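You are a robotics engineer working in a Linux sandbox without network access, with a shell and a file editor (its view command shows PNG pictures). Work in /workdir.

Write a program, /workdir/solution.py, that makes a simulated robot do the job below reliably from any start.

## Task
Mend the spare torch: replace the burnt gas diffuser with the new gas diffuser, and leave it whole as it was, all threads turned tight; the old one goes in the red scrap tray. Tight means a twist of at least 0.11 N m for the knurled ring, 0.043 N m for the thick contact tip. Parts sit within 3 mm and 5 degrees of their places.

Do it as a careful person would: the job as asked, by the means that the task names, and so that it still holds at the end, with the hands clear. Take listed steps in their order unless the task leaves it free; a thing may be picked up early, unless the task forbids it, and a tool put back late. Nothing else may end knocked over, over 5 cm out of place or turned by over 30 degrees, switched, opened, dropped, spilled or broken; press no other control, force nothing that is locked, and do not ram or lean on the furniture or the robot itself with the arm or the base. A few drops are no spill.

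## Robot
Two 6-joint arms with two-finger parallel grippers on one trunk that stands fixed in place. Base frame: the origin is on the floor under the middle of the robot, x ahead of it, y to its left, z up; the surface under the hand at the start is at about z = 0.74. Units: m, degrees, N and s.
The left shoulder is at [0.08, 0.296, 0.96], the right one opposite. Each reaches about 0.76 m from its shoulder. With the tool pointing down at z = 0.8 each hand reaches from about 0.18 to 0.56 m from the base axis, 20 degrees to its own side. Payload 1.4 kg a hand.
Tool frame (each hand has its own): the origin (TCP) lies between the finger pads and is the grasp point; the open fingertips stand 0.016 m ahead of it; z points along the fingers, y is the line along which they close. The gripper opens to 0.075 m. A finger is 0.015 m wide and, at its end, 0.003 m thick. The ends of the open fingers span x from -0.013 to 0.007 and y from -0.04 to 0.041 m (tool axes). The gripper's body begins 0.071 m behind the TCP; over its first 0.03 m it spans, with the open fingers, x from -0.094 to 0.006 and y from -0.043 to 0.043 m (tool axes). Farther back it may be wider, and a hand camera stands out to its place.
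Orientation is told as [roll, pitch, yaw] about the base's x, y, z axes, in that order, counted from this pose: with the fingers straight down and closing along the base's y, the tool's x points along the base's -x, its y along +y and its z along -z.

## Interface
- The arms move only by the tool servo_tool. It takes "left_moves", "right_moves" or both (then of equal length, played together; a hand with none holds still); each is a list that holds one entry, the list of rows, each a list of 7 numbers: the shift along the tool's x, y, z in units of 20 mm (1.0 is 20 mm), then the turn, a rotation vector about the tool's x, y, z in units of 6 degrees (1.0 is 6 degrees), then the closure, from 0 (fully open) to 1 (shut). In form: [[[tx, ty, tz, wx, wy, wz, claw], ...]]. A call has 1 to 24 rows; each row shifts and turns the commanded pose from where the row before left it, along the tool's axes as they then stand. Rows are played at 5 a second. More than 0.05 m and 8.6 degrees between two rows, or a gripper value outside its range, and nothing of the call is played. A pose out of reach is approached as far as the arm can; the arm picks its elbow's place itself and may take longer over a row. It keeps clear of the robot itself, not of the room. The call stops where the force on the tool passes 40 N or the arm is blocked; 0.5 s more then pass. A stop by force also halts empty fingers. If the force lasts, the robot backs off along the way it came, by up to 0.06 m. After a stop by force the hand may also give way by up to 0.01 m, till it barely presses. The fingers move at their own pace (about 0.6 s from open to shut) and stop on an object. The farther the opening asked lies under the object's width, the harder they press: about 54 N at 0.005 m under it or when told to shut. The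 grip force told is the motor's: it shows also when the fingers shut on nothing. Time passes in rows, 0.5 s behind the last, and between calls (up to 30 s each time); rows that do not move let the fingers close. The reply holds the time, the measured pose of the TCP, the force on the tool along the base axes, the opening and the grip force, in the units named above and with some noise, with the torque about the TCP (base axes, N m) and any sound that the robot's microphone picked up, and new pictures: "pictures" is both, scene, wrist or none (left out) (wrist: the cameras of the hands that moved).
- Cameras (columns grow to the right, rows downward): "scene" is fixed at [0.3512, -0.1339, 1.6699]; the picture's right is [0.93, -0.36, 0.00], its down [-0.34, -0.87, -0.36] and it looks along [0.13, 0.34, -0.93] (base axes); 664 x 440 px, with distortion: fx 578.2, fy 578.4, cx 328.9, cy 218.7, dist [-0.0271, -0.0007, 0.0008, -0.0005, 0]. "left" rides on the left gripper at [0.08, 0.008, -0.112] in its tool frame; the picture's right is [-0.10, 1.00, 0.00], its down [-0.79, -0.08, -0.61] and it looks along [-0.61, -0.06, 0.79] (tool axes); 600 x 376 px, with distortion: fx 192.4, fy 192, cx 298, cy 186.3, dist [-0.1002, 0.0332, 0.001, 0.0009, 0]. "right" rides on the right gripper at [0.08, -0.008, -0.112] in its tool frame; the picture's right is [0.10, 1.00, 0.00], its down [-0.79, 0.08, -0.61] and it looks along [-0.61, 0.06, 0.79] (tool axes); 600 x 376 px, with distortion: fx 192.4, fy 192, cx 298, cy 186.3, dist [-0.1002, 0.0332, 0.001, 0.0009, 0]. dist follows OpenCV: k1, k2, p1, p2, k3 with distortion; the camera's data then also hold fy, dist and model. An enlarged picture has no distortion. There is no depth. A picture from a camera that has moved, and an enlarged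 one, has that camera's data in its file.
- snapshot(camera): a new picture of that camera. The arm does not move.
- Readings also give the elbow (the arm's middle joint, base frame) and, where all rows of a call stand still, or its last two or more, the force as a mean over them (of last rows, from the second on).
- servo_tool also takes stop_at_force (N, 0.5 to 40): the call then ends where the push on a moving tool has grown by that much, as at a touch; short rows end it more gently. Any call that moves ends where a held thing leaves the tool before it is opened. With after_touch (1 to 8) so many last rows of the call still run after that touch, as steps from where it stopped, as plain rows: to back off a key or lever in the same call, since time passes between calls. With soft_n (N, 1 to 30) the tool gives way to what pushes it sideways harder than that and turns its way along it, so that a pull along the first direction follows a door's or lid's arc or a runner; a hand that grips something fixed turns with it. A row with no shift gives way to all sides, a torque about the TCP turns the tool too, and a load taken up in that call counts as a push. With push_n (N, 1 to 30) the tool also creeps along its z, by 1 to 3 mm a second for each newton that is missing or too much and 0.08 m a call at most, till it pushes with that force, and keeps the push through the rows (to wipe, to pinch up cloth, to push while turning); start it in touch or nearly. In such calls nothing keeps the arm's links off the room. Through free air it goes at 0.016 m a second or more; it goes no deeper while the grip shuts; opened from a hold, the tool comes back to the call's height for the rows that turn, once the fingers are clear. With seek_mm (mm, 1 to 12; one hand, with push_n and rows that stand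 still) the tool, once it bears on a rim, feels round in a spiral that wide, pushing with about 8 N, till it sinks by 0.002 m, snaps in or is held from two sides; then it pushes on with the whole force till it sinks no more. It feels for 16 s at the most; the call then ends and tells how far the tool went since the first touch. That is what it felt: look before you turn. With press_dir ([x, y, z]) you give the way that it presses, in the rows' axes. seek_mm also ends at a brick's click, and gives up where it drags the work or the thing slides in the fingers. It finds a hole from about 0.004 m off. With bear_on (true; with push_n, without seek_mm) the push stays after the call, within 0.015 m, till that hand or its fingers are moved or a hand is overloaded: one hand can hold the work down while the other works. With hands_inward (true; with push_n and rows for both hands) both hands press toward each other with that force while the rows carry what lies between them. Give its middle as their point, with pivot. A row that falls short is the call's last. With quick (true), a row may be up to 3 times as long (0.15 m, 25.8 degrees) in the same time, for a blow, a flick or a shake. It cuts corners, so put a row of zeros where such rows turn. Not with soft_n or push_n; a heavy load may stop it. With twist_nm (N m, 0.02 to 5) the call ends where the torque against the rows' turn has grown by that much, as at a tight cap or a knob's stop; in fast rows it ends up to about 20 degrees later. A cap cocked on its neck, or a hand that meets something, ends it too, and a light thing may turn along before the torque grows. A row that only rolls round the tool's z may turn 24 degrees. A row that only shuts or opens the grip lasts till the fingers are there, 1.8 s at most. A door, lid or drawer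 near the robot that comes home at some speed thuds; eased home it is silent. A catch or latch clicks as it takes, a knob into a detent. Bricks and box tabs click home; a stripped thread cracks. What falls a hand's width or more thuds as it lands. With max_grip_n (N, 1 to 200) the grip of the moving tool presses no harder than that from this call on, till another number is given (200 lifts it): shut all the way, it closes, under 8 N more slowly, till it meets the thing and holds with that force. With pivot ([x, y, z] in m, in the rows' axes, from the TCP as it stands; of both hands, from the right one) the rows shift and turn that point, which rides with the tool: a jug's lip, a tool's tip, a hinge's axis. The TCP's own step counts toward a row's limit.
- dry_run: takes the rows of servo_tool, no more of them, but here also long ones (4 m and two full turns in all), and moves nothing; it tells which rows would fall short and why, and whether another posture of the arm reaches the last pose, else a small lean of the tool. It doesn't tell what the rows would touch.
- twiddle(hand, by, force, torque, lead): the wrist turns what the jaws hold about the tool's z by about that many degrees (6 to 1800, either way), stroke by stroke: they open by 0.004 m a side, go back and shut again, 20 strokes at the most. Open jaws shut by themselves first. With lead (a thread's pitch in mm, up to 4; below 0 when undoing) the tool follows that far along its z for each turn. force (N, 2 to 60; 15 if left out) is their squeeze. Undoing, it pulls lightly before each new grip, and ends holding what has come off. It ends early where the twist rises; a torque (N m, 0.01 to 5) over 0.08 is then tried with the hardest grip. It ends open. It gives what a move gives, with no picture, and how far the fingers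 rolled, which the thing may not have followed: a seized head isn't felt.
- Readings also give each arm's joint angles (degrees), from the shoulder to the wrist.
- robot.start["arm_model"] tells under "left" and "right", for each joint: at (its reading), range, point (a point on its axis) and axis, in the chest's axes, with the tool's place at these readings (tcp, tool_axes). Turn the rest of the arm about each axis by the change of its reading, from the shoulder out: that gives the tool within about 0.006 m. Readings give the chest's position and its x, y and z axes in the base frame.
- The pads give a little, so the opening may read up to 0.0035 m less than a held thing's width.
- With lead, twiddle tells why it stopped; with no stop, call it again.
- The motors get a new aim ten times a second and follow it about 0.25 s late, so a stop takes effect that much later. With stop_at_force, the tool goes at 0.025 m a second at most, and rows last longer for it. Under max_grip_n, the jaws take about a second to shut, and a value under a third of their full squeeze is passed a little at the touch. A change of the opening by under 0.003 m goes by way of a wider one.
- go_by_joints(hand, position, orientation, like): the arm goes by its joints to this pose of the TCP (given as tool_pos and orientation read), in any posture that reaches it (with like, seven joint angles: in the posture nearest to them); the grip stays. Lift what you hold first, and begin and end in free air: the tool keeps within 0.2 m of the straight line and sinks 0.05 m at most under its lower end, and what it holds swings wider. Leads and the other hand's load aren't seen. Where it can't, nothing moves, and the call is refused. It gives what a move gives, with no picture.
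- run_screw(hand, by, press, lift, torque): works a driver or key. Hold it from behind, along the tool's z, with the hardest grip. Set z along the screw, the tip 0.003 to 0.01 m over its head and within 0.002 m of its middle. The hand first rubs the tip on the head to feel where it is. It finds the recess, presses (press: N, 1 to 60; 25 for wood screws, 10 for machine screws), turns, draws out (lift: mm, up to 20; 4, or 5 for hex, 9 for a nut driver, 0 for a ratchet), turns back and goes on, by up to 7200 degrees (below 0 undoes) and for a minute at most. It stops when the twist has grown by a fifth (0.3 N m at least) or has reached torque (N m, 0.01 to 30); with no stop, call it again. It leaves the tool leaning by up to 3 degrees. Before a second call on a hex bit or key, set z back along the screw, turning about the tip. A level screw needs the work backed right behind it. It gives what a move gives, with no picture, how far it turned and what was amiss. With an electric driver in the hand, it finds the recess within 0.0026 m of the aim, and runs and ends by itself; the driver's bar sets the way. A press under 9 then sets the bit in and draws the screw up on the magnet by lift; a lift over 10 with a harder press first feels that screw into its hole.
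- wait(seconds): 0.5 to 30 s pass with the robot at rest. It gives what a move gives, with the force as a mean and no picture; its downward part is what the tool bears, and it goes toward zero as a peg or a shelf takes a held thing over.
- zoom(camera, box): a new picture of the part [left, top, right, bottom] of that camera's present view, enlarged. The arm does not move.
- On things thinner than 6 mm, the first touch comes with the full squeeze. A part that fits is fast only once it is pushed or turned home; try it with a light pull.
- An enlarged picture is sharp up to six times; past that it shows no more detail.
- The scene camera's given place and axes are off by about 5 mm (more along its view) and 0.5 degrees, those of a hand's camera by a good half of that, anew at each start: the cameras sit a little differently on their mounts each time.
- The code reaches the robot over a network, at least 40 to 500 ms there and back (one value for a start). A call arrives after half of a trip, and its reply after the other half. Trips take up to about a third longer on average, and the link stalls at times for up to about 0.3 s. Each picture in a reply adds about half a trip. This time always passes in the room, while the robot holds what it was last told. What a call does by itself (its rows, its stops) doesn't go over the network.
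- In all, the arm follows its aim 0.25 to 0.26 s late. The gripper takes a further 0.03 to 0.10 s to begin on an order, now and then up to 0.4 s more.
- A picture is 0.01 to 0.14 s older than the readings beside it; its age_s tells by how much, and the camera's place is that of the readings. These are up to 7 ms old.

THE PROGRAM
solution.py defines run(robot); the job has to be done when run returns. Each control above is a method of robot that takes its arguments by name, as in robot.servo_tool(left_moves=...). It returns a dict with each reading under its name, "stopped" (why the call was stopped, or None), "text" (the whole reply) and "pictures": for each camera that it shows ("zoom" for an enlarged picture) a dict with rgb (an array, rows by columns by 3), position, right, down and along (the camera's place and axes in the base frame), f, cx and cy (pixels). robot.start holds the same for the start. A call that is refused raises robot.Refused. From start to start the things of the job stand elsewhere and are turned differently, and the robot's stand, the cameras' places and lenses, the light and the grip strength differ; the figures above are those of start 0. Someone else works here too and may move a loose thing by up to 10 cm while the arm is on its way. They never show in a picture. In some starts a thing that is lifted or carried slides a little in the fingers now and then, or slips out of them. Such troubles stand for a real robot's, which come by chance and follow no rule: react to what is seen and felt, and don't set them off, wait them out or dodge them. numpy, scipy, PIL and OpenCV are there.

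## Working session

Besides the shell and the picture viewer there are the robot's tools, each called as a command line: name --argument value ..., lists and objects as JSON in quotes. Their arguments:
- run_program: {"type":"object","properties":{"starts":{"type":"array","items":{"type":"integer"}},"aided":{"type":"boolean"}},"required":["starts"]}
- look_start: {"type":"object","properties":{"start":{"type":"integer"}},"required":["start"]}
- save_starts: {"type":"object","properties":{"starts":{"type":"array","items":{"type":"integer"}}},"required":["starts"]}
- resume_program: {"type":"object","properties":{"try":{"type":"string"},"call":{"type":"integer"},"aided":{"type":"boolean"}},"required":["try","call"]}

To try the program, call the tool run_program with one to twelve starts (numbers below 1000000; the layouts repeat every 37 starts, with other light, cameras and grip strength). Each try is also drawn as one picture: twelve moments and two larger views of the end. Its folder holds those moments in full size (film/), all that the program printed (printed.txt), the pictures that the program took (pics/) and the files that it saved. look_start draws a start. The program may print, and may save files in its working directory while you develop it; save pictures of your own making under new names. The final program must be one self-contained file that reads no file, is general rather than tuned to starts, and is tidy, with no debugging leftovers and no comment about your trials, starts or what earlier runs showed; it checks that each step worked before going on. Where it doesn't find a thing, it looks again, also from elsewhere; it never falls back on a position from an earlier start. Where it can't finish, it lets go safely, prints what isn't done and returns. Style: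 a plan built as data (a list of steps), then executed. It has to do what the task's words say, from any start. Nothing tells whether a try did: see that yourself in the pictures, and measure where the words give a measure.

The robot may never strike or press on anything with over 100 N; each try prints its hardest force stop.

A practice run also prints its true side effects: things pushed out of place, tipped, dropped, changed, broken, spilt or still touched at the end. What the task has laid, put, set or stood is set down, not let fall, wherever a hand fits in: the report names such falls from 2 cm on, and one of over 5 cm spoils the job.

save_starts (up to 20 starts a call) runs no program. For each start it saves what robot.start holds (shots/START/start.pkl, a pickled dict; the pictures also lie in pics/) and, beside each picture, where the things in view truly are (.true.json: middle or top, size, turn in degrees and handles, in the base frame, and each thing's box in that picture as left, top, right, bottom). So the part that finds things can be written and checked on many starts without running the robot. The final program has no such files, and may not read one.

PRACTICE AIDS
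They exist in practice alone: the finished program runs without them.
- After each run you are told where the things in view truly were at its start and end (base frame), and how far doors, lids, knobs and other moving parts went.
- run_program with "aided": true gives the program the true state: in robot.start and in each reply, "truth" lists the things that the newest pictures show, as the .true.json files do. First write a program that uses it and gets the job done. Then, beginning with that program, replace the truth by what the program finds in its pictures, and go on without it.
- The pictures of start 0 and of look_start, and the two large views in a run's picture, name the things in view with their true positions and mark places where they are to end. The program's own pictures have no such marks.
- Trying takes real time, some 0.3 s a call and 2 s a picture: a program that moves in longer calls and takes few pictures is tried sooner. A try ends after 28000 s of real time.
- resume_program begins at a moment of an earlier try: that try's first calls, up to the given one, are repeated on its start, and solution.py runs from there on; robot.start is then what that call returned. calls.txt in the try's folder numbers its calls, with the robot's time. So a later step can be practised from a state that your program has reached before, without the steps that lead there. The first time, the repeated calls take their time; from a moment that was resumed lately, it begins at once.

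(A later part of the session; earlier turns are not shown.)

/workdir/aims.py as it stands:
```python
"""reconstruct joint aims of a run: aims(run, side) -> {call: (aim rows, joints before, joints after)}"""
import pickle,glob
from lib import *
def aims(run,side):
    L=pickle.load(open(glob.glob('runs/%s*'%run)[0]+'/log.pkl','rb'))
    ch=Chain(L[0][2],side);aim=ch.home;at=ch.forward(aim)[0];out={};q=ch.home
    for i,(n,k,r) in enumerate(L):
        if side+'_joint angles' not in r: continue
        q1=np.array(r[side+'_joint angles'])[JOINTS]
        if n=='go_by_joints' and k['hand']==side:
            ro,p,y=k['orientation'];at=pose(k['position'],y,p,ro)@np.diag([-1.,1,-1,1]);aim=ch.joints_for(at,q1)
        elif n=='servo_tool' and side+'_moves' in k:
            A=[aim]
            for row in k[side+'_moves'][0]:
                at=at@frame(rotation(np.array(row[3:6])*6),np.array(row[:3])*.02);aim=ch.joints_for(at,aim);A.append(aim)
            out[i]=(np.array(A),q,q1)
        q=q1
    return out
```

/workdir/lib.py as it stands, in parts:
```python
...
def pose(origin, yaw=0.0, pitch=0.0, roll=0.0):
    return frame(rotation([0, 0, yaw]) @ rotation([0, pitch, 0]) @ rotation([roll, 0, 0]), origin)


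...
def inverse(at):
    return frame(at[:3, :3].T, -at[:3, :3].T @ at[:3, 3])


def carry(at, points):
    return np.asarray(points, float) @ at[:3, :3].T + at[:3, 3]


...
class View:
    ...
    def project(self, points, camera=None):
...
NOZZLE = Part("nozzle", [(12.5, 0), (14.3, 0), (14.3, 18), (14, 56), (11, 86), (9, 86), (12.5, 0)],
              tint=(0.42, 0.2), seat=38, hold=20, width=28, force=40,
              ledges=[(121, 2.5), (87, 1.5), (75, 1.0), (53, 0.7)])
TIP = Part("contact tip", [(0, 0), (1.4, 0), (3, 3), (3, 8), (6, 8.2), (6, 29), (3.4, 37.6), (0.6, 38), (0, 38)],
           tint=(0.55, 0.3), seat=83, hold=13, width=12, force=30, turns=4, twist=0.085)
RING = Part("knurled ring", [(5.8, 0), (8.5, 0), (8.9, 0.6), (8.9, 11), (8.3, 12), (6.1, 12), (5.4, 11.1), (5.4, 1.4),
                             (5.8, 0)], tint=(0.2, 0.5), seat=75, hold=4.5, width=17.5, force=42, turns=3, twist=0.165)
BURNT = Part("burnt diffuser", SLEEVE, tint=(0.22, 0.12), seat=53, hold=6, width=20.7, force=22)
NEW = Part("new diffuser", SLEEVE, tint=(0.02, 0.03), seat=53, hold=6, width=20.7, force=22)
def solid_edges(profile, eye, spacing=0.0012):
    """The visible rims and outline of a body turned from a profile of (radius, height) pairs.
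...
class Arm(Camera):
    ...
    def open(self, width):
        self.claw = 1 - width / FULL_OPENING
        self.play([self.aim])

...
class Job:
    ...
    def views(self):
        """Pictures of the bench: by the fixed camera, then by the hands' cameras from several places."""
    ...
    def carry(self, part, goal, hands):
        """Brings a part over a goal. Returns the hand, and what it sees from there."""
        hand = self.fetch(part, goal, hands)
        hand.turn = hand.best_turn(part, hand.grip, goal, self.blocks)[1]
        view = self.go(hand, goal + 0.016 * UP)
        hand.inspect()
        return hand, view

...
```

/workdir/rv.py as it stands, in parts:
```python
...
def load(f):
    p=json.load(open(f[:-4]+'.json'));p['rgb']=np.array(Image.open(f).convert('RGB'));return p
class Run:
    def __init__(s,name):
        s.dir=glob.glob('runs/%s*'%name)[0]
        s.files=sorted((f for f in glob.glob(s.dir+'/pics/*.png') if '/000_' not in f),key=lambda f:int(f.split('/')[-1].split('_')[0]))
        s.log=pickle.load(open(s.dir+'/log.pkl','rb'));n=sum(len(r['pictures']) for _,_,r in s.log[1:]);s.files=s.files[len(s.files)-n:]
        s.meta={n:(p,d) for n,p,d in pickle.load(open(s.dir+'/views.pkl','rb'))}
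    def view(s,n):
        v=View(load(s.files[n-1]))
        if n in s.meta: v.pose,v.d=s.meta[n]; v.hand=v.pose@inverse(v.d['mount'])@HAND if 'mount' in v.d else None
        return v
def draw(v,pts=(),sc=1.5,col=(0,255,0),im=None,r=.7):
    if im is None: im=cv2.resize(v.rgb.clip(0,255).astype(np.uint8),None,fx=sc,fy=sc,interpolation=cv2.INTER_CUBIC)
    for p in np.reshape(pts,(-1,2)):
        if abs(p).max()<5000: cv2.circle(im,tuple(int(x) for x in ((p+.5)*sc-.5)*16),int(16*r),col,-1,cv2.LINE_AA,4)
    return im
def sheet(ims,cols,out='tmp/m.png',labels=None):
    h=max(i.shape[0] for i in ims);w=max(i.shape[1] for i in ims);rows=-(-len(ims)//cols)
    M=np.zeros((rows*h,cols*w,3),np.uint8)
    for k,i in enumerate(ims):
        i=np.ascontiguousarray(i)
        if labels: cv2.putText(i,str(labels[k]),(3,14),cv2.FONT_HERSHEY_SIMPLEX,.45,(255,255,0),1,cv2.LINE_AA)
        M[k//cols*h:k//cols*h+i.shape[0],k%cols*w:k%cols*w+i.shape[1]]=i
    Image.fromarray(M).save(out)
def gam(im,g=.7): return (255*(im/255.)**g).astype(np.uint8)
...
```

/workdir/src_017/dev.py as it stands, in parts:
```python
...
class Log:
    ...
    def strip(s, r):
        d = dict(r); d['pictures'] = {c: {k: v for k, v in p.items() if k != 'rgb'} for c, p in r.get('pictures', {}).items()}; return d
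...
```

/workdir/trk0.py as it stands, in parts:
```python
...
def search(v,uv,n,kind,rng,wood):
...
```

```bash
cd /workdir; cut -c1-230 runs/018_start40/dbg.txt | head -60
```

```text
#0 p0 0s CHECKPOINT s0 call 1
#0 p0 0s STEP 0 find the torch, the tray and the new diffuser
#3 p1 4s overview 0.774 [0.46 0.1 0.75] [0. -0. 0.] [205 70] [0. -0. 0. -0.11 0.09 0.1 0. -0. -0.11]
#6 p4 4s spot scene new diffuser [48. -190. 0.] [45.56 -198.29 -0. ] 0.869 [134.35 124.39 121.97]
#6 p4 4s tray [-40.99 -226.8 46. 56. 28. 86.19]
#6 p4 4s CHECKPOINT s1 call 7
#6 p4 4s STEP 1 pull the nozzle off
#6 p4 4s fetch left nozzle 4.98 [0. 8. 0.]
#10 p5 12s mount [-0.63 -0.02 0.16 -0.17 -0.06 0.12]
#11 p6 12s locate [151 46] [10.25 0.42 1.49 0.88 1.86 0.42 -0.13 0.73 0.09] [0. 0. 0.]
#15 p7 20s locate [150 77] [-0.01 1.04 0.06 0.08 -0.03 -0.04 -0.14 -0.48 -0.11] [-0.13 0.73 0.09]
#19 p8 27s locate [103 70] [-0.06 -0.23 -0.13 -0.04 0.03 0.02 0.08 0.11 -0.04] [-0.27 0.25 -0.02]
#19 p8 27s errors [0.02 0.04 0.42 1.33 0.76 0.57 0. 1.54 0.23 3.83 9.97 0. 0.01 0. 0. -0. -0.03 0.02 0.01 0. 0.01 0.02 -0.89 -0.2 -0. 0. -0.06]
#22 p9 32s locate [168 76] [0.23 0.37 0.08 0.05 -0.08 -0.02 -0.06 -0.08 0.02] [-0.19 0.35 -0.06]
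#24 p10 33s spot left nozzle [-0.25 0.27 38. ] [0.39 0.92 38.02] 0.707 [82.82 50. 37.62]
#26 p11 37s locate [127 71] [-0.07 0.06 0.09 -0.02 0.05 -0.03 -0.05 -0. 0. ] [-0.25 0.27 -0.04]
#27 p11 39s settle [0.17 0.12 -1.85 -0. -0.19 -0.05] [0. 0.34 0. -0.26 0. -0.23] [0.02 -0.09 0.07 -0.14 0.01 0.16]
#28 p12 39s locate [125 71] [0.04 -0.01 0.09 -0.02 0.02 0.05 -0.02 0.04 -0.02] [-0.29 0.27 -0.04]
#28 p12 39s approached 1.15 [-0.25 0.27 38. ] [0.3 -0.2 58.5 3.9 -7.8 -0. ] foot [0.2 -0.22 38.5 ] [-1.6 0.8 0.6] -0.02 46.1 0.1
#31 p13 42s locate [129 75] [-0.02 0.08 -0.1 -0.02 0.04 0.02 -0.03 -0. 0.02] [-0.32 0.31 -0.06]
#31 p13 42s grasped [0.1 0.5 58.6 3.9 -7.8 0.2] foot [-0.25 0.27 38. ] [0.7 -0.6 0.2] 0 28.6 36.5
#32 p13 48s !! servo_tool None ['heard: pop']
#33 p13 49s slid [-0.34 0.31 139. ] [-2.9 2.8 153.1 3.9 -6.4 1. ] foot [-3.82 2.8 132.51] [0. -0. -3.3] 0 25.3 36
#34 p14 49s locate [171 77] [-0.06 -0.18 -0.37 0.02 0.02 -0.08 0.01 0.05 0.01] [-0.34 0.31 -0.04]
#35 p15 49s inspect nozzle [-3.2 -0.3 -20.3 -0. 7.8 -0.2] [-8.3 -0. -20.4 -0.1 13.9 -0.4] 0.407 [-5.6 -0.2 -21.9 -0. 15.2 -0.2] 0.456
#40 p16 59s locate [68 3] [0.78 -0.23 0.23 -0.12 -0.24 -0. -0. -0.06 0. ] [-0.33 0.36 -0.03]
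#41 p17 59s inspect nozzle [-8.3 -0. -20.4 -0.1 13.9 -0.4] [-8.3 0.1 -20.4 0. 23. 0.1] 0.524 [-8.7 0.1 -20.2 0. 23. 0.1] 0.527
#42 p17 64s slid [-110. 260. -8.] [-110.9 259.3 8.9 12.7 -22.6 -0.3] foot [-110.74 259.28 -13.05] [0.4 -0.3 6.1] 0.02 25 32.6
#43 p17 66s slid [-110. 260. -19.05] [-108. 259.6 5.8 12.6 -23.4 -0.3] foot [-107.56 259.64 -16.17] [-5.6 -0.6 18.7] 0 24.8 31.8
#44 p17 68s slid [-110. 260. -22.17] [-106.3 260.3 4.5 12.7 -24. -0.3] foot [-105.63 260.37 -17.52] [-5.4 -0.8 18. ] 0 24.7 30.8
#48 p18 74s locate [96 5] [-0.17 -1.08 -1.28 -0.18 0.13 -0.15 -0.01 -0.04 -0. ] [-0.34 0.3 -0.02]
#49 p19 74s spot left nozzle [-105.63 260.37 -10. ] [-100.64 262.04 -10. ] 0.199 [69.09 77.13 77.53]
#49 p19 74s TROUBLE step.part) ~~~~~~~~~~~^^^^^^^^^^^^^^^^^ File "solution.py", line 1346, in set_aside self.put(part, HOLE if part is TIP else self.free_place(part)) ~~~~~~~~^^^^^^^^^^^^^^^^^^^^^^^^^^^^^^^^^^^^^^^^^^^^^^^^^^^^^^ 
#52 p20 78s TROUBLE , 0], grid[..., 1], ~~~~~~~~~^^^^^^^^^^^^^^^^^^^^^^^^^^^^^^^^^^^^^^^^^^^^^^^^^^^^^^^^^^^^^^^^^^ cv2.INTER_LINEAR, borderMode=cv2.BORDER_REPLICATE) ^^^^^^^^^^^^^^^^^^^^^^^^^^^^^^^^^^^^^^^^^^^^^^^^^^ cv2.error: O
#53 p21 78s TROUBLE , 0], grid[..., 1], ~~~~~~~~~^^^^^^^^^^^^^^^^^^^^^^^^^^^^^^^^^^^^^^^^^^^^^^^^^^^^^^^^^^^^^^^^^^ cv2.INTER_LINEAR, borderMode=cv2.BORDER_REPLICATE) ^^^^^^^^^^^^^^^^^^^^^^^^^^^^^^^^^^^^^^^^^^^^^^^^^^ cv2.error: O
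#54 p22 78s TROUBLE , 0], grid[..., 1], ~~~~~~~~~^^^^^^^^^^^^^^^^^^^^^^^^^^^^^^^^^^^^^^^^^^^^^^^^^^^^^^^^^^^^^^^^^^ cv2.INTER_LINEAR, borderMode=cv2.BORDER_REPLICATE) ^^^^^^^^^^^^^^^^^^^^^^^^^^^^^^^^^^^^^^^^^^^^^^^^^^ cv2.error: O
#55 p23 78s TROUBLE , 0], grid[..., 1], ~~~~~~~~~^^^^^^^^^^^^^^^^^^^^^^^^^^^^^^^^^^^^^^^^^^^^^^^^^^^^^^^^^^^^^^^^^^ cv2.INTER_LINEAR, borderMode=cv2.BORDER_REPLICATE) ^^^^^^^^^^^^^^^^^^^^^^^^^^^^^^^^^^^^^^^^^^^^^^^^^^ cv2.error: O
#56 p24 78s TROUBLE , 0], grid[..., 1], ~~~~~~~~~^^^^^^^^^^^^^^^^^^^^^^^^^^^^^^^^^^^^^^^^^^^^^^^^^^^^^^^^^^^^^^^^^^ cv2.INTER_LINEAR, borderMode=cv2.BORDER_REPLICATE) ^^^^^^^^^^^^^^^^^^^^^^^^^^^^^^^^^^^^^^^^^^^^^^^^^^ cv2.error: O
#56 p24 78s cpu 6.11
```

View /workdir/runs/018_start40/film.png

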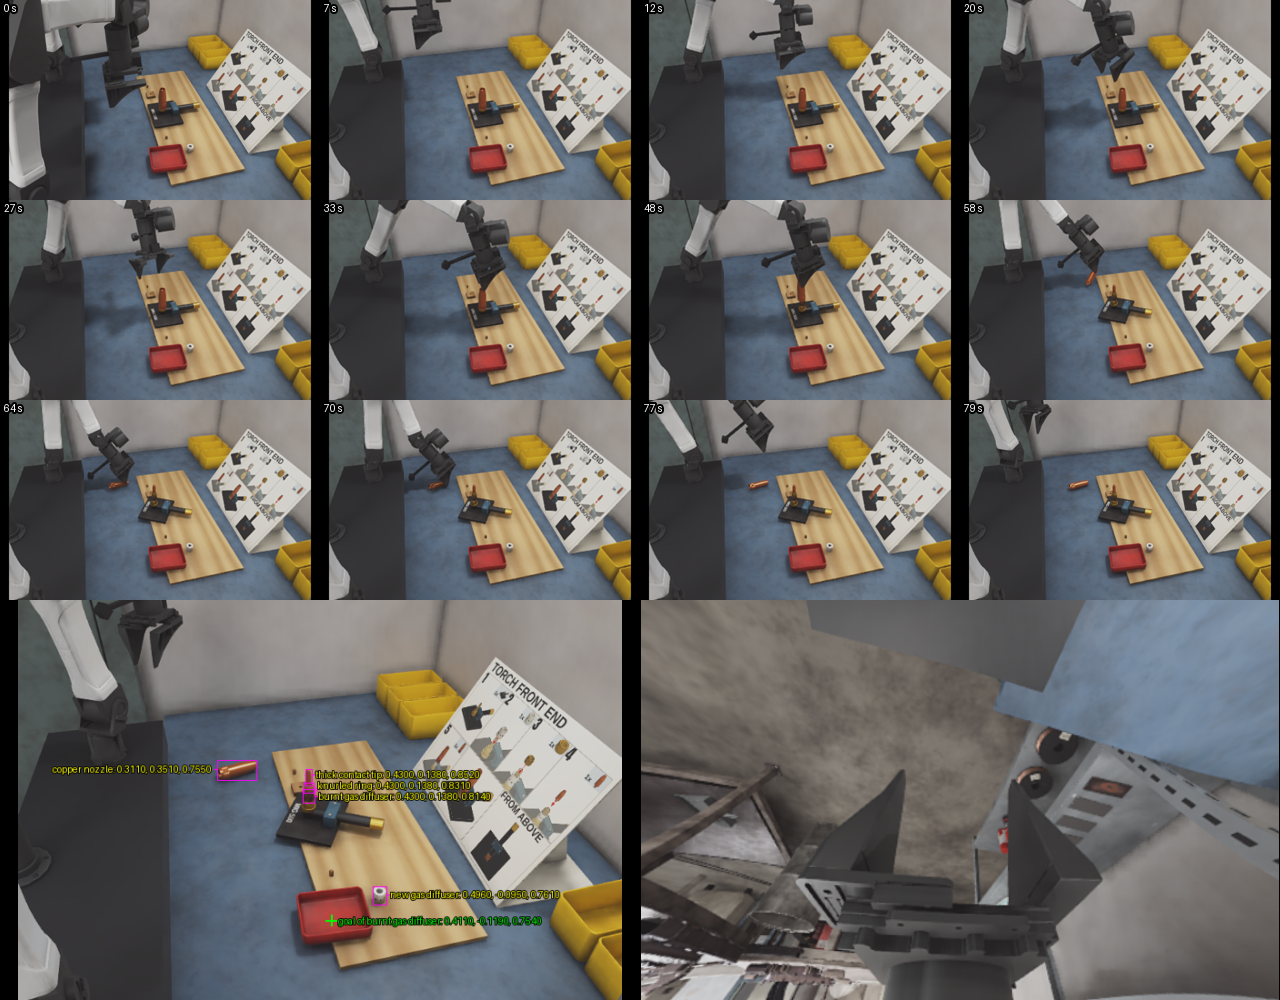

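```bash
cd /workdir && python3 rv.py 018_start40 3 0.8 13 14 15 16 17 19; python3 - <<'E'
import pickle,numpy as np
np.set_printoptions(precision=1,suppress=True,linewidth=200)
L=pickle.load(open('runs/018_start40/log.pkl','rb'))
for i in range(29,43):
    n,k,r=L[i]
    t={t['name']:t for t in r.get('truth') or []}.get('copper nozzle')
    print(i,n,r.get('time_s'),np.array(r.get('left_tool_pos',[0]))*1e3,r.get('left_contact_force'),r.get('left_gripper_width'),r.get('left_finger_force'),t and (t['centre'],t['size']))
E
grep -h "inspect" runs/018_start*/dbg.txt | grep -c .; for f in runs/018_start*/dbg.txt; do grep -m1 -A4 "grasped" $f | grep -E "slid|grasped" | awk '{printf "%s %s | ", $(NF-1), $NF}'; echo; done
```

```text
29 servo_tool 40.1 [448.6  93.  826.8] [0.5, -0.5, -0.3] 0.0461 0.1 ([0.452, 0.1, 0.831], [0.029, 0.029, 0.086])
30 servo_tool 42.0 [448.3  93.3 826.8] [-0.2, -0.5, -0.3] 0.0286 36.5 ([0.452, 0.1, 0.831], [0.029, 0.029, 0.086])
31 zoom None [0.] None None None ([0.452, 0.1, 0.831], [0.029, 0.029, 0.086])
32 servo_tool 47.6 [446.   96.3 911.3] [0.2, 0.6, -2.3] 0.0253 35.1 ([0.447, 0.101, 0.871], [0.029, 0.029, 0.086])
33 servo_tool 49.4 [445.7  96.1 922.2] [-0.1, -0.3, -3.6] 0.0253 36.0 ([0.447, 0.101, 0.882], [0.029, 0.029, 0.086])
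34 zoom None [0.] None None None ([0.447, 0.101, 0.882], [0.029, 0.029, 0.086])
35 zoom None [0.] None None None ([0.447, 0.101, 0.882], [0.029, 0.029, 0.086])
36 servo_tool 51.5 [444.3  97.5 925.9] [-2.0, 0.6, -2.9] 0.0253 35.8 ([0.446, 0.102, 0.887], [0.029, 0.029, 0.086])
37 go_by_joints 52.3 [444.4  97.6 925.8] [-0.7, 0.4, -1.4] 0.0253 35.7 ([0.446, 0.102, 0.887], [0.029, 0.029, 0.086])
38 servo_tool 57.9 [382.2 367.3 819.9] [2.6, -0.8, 8.5] 0.0254 34.3 ([0.376, 0.362, 0.783], [0.029, 0.029, 0.086])
39 servo_tool 59.1 [384.5 367.9 818.7] [2.3, -0.3, 8.7] 0.0251 33.8 ([0.378, 0.362, 0.783], [0.029, 0.029, 0.086])
40 zoom None [0.] None None None ([0.378, 0.362, 0.783], [0.029, 0.029, 0.086])
41 zoom None [0.] None None None ([0.378, 0.362, 0.783], [0.029, 0.029, 0.086])
42 servo_tool 64.4 [332.7 359.  774.4] [-0.8, -0.5, 5.8] 0.025 32.6 ([0.313, 0.351, 0.755], [0.029, 0.029, 0.086])
68
28.4 33.4 | 28.4 33.3 | 
28.5 33.3 | 28.5 33 | 
28.5 34.8 | 28.5 35 | 
28.5 35 | 28.5 34.6 | 
28.4 32.9 | 28.4 32.2 | 
28.4 36.5 | 28.4 35.7 | 
28.5 35.6 | 28.5 35.7 | 
28.6 36.5 | 25.3 36 | 
28.3 36.5 | 28.3 36.4 | 
28.2 35.7 | 28.2 36 | 
28.4 33.1 | 28.4 32.9 | 
28.5 33.6 | 28.5 33.9 | 
```

View /workdir/tmp/m.png

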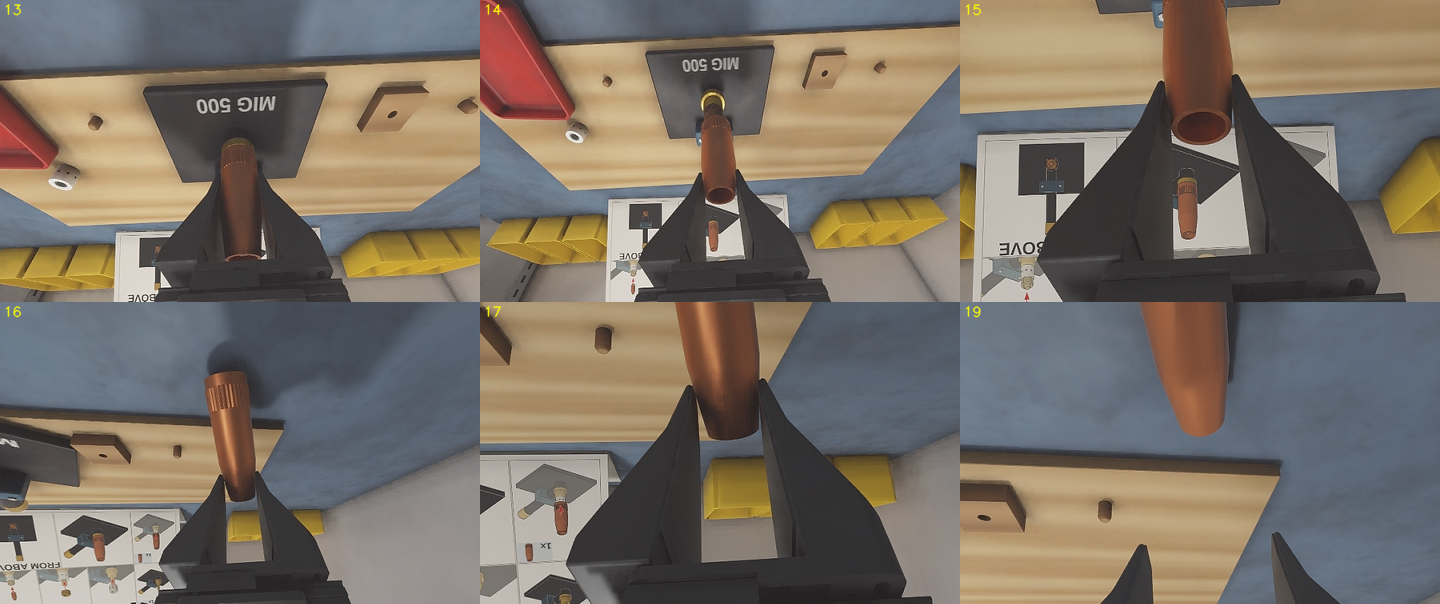

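```bash
cd /workdir && cat > tmp/i1.py <<'E'
import re,glob,numpy as np
np.set_printoptions(precision=2,suppress=True,linewidth=200)
D={}
for f in sorted(glob.glob('runs/01[78]_*/dbg.txt')):
    if 'start40' in f: continue
    for l in open(f):
        m=re.search(r'inspect ([a-z ]+) \[(.*?)\] \[(.*?)\] (\S+) \[(.*?)\] (\S+)',l)
        if m:
            a,b,c=(np.array(m[k].split(),float) for k in (2,3,5))
            D.setdefault(m[1],[]).append([*(b-a)[[0,4]],float(m[4]),*(c-a)[[0,2,4]],float(m[6])-float(m[4])])
for k,v in D.items():
    v=np.array(v);print(k,len(v),'dx dtilt share | dx dz dtilt gain');print('  min',v.min(0),'\n  med',np.median(v,0),'\n  max',v.max(0))
E
python3 tmp/i1.py; grep -h approached runs/018*/dbg.txt | awk '{print $5}' | sort | uniq -c; for f in runs/018*/dbg.txt; do echo $f $(grep -c settle $f) $(grep heaved $f | awk '{printf "%s/%s ", $5,$6}'); done; grep -h '!!' runs/018*/dbg.txt | cut -d' ' -f4- | cut -c1-200 | sort | uniq -c
```

```text
nozzle 32 dx dtilt share | dx dz dtilt gain
  min [-2.9  -2.2   0.54 -0.6  -5.8  -2.7  -0.04] 
  med [0.   0.3  0.6  0.1  0.   0.7  0.02] 
  max [ 2.8   3.3   0.68  2.7   1.5  10.4   0.15]
contact tip 32 dx dtilt share | dx dz dtilt gain
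  min [-1.7  -0.7   0.55 -2.1  -2.2  -1.5  -0.05] 
  med [-0.4   0.7   0.64 -0.35  0.2   0.55  0.  ] 
  max [1.3  3.6  0.71 0.9  2.1  3.2  0.09]
knurled ring 32 dx dtilt share | dx dz dtilt gain
  min [-0.7  -2.5   0.54 -2.2  -0.2  -2.3  -0.01] 
  med [ 0.   -0.5   0.75 -0.8   1.1  -0.4   0.03] 
  max [1.8  0.3  0.84 0.2  2.2  0.4  0.26]
burnt diffuser 6 dx dtilt share | dx dz dtilt gain
  min [-0.1  -1.4   0.55 -0.2  -0.1  -1.2  -0.01] 
  med [ 0.25  0.05  0.57  0.2   0.2  -0.35  0.  ] 
  max [0.7  1.3  0.68 0.5  0.3  0.2  0.04]
new diffuser 4 dx dtilt share | dx dz dtilt gain
  min [-0.2   0.    0.65 -0.2  -0.4   0.1   0.  ] 
  med [-0.05  0.8   0.69  0.15 -0.25  0.85  0.01] 
  max [ 0.    1.7   0.77  0.3  -0.1   1.8   0.01]
     90 1
     84 1.15
      3 1.4
runs/018_start1/dbg.txt 12 8/-0.0254 8/4.98 -10.7/-9.52 8/0.379 8/5.49
runs/018_start10/dbg.txt 12 8/1.13 8/1.74 11/0.582 14/6.63 -12.5/-10.2 8/1.38 8/5.76
runs/018_start11/dbg.txt 23 8/0.576 8/3.83 -12.6/-10.6 8/0.587 8/2.55 11/2.49
runs/018_start12/dbg.txt 13 8/-0.122 8/-0.13 11/4.36 -11.5/-10.3 8/0.0427 8/0.145 11/2.05 14/6.13
runs/018_start2/dbg.txt 48 8/0.377 8/0.629 11/1.51 14/4.67 -11.5/-8.75 8/0.627 8/7.9
runs/018_start3/dbg.txt 20 8/0.284 8/0.67 11/2.22 14/7.12 -10.8/-7.45 8/0.745 8/6.1
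runs/018_start4/dbg.txt 18 8/0.952 8/6.69 -10.4/-8.05 8/1.08 8/4.31
runs/018_start40/dbg.txt 1
runs/018_start5/dbg.txt 7 8/0.408 8/4.43 -11/-8.04 8/-0.0512 8/4.82
runs/018_start7/dbg.txt 52 8/0.0248 8/4.64 -11.2/-10.9 8/0.362 8/7.66
runs/018_start8/dbg.txt 14 8/0.54 11/0.189 8/0.753 11/1.9 14/3.74 -11.9/-10.4 8/0.38 8/3.64
runs/018_start9/dbg.txt 10 8/-0.344 8/2.51 11/5.64 -10.9/-10.4 8/-0.152 8/3.82
     12 !! servo_tool None ['heard: pop']
```

```bash
cd /workdir && cat > tmp/i2.py <<'E'
import sys,re;sys.path.insert(0,'.')
from rv import *
P={p.name:p for p in (NOZZLE,TIP,RING,BURNT,NEW)}
ims=[];lab=[]
for d in sorted(glob.glob('runs/018_*')):
    R=Run(d[5:]+'/') if False else Run.__new__(Run)
    R.dir=d;R.files=sorted((f for f in glob.glob(d+'/pics/*.png') if '/000_' not in f),key=lambda f:int(f.split('/')[-1].split('_')[0]));R.meta={n:(p,x) for n,p,x in pickle.load(open(d+'/views.pkl','rb'))}
    for l in open(d+'/dbg.txt'):
        m=re.search(r'p(\d+) \S+ inspect ([a-z ]+) \[(.*?)\] \[(.*?)\] (\S+) \[(.*?)\] (\S+)',l)
        if not m or float(m[7])-float(m[5])<.06: continue
        print(d,l.strip()[:150])
        v=R.view(int(m[1]));part=P[m[2]];im=gam(draw(v,sc=.8),.6)
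        for k,col in ((4,(0,255,0)),(6,(255,0,255))):
            a=np.array(m[k].split(),float);at=pose(a[:3]*1e-3,*a[3:])
            im=draw(v,v.project(carry(at,solid_edges(part.profile,carry(inverse(at),v.pose[:3,3]))[0])),.8,col,im,.6)
        ims.append(im[:,100:380]);lab.append(d[9:]+' '+m[1])
sheet(ims[:18],6,labels=lab)
E
python3 tmp/i2.py; sed -i "s|s.dir=glob.glob('runs/%s\*'%name)\[0\]|s.dir=sorted(glob.glob('runs/%s*'%name))[0]|" rv.py aims.py
```

```text
runs/018_start1 #184 p54 315s inspect knurled ring [-0. -0. -4.5 0. -0. 0. ] [-0.6 0.1 -4.5 0. -1.6 -0.1] 0.698 [-1.8 0.2 -3.2 0. -1.2 -0.1] 0.794
runs/018_start10 #44 p21 69s inspect nozzle [-3.7 -0.1 -19.6 -0. 8.8 -0.2] [-4.4 -0. -19.6 -0. 9. -0.1] 0.558 [-3.3 -0. -23.9 -0.1 16.6 -0.5] 0.627
runs/018_start10 #117 p38 215s inspect contact tip [-0. -0. -13. 0. -0. 0.] [-0.1 -0.1 -13. 0. 2.4 0.1] 0.643 [-1.5 0.2 -10.9 0. 0.9 0.1] 0.732
runs/018_start10 #196 p61 364s inspect knurled ring [-0.7 0.2 -4.5 0. -1.2 -0.2] [-0.8 0.1 -4.4 0. -1.1 -0.2] 0.741 [-1.8 0.2 -3.3 0. -0.9 -0.4] 0.848
runs/018_start12 #120 p36 209s inspect contact tip [-0.9 0.2 -13. 0. 0.5 0.1] [-0.6 0.1 -13. 0. 0.2 0. ] 0.679 [-0.6 0.2 -13. 0. 0.2 0.1] 0.741
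runs/018_start12 #188 p54 328s inspect knurled ring [-0. -0. -4.5 0. -0. 0. ] [0.4 0. -4.5 0. -1.9 -0.1] 0.733 [-0.8 0.2 -3.3 -0. -1.6 0.1] 0.805
runs/018_start2 #154 p42 313s inspect contact tip [0.5 -0.3 -13. -0. 3.2 -0.5] [0.1 -0.3 -13. -0. 3.4 -0.6] 0.634 [0.5 -0.2 -12.6 -0. 1.7 -0.3] 0.705
runs/018_start3 #172 p68 268s inspect contact tip [-0. -0. -13. 0. -0. 0.] [-1.1 0.1 -13. 0. 2.9 0.2] 0.598 [-1.5 0.2 -11.8 0. 0.7 0.1] 0.661
runs/018_start3 #253 p90 408s inspect knurled ring [-0. -0. -4.5 0. -0. 0. ] [0.4 -0. -4.5 0. -2.4 -0.2] 0.553 [-1.5 0.2 -2.7 0. -1.8 -0.2] 0.787
runs/018_start4 #122 p38 199s inspect contact tip [-1.7 0.1 -13. 0. 1.7 0.1] [-2. 0. -13. -0. 1.7 -0. ] 0.562 [-0.8 0.2 -13.6 0. 1.1 0.2] 0.625
runs/018_start5 #179 p53 293s inspect knurled ring [-0. -0. -4.5 0. -0. 0. ] [1. -0.2 -4.5 0. -2.5 -0.2] 0.538 [-1.1 0.2 -2.3 -0. -1.8 0.2] 0.797
runs/018_start7 #43 p16 70s inspect nozzle [-2.5 -0.1 -18.5 0. 8.1 0. ] [-2.5 0.1 -18.5 0. 9. 0.1] 0.576 [-2. 0.3 -21.8 -0.1 16.5 -0.2] 0.65
runs/018_start7 #145 p39 266s inspect contact tip [-0. -0. -13. 0. -0. 0.] [-1.3 -0.1 -13. -0. 3.6 -0.1] 0.589 [-1.1 0.1 -12.2 0. 1.5 0.1] 0.67
runs/018_start7 #231 p61 423s inspect knurled ring [-0. -0. -4.5 0. -0. 0. ] [0.7 -0. -4.5 0. -1.9 -0.2] 0.701 [-0.4 0.2 -3.3 0. -1.6 -0.1] 0.79
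runs/018_start8 #41 p17 77s inspect nozzle [-2.3 -0. -19.2 -0. 9.1 -0.1] [-2.5 0. -19.1 -0. 9.1 -0.1] 0.578 [-2.9 0.1 -18. -0. 7.7 -0.1] 0.648
runs/018_start8 #119 p35 251s inspect contact tip [-0. -0. -13. 0. -0. 0.] [-1.5 0. -13. -0. 0.9 -0.1] 0.555 [0.3 -0.1 -15.2 0. 2.6 0. ] 0.616
runs/018_start8 #191 p55 399s inspect knurled ring [-0. -0. -4.5 0. -0. 0. ] [0.3 0.1 -4.5 0. -1.8 -0.1] 0.623 [-1.2 0.2 -2.9 0. -1.4 -0.3] 0.759
runs/018_start9 #95 p50 136s inspect nozzle [-2.6 -0.1 -18.8 0. 8. 0.2] [-2.3 0.1 -18.8 0. 8.8 0.2] 0.59 [-1.7 0.3 -22.5 -0. 16.9 -0.1] 0.652
runs/018_start9 #240 p88 414s inspect knurled ring [-0. -0. -4.5 0. -0. 0. ] [-0.3 0.2 -4.5 -0. -1.9 0.1] 0.66 [-1.7 0.2 -3.1 0. -1.4 -0. ] 0.736
```

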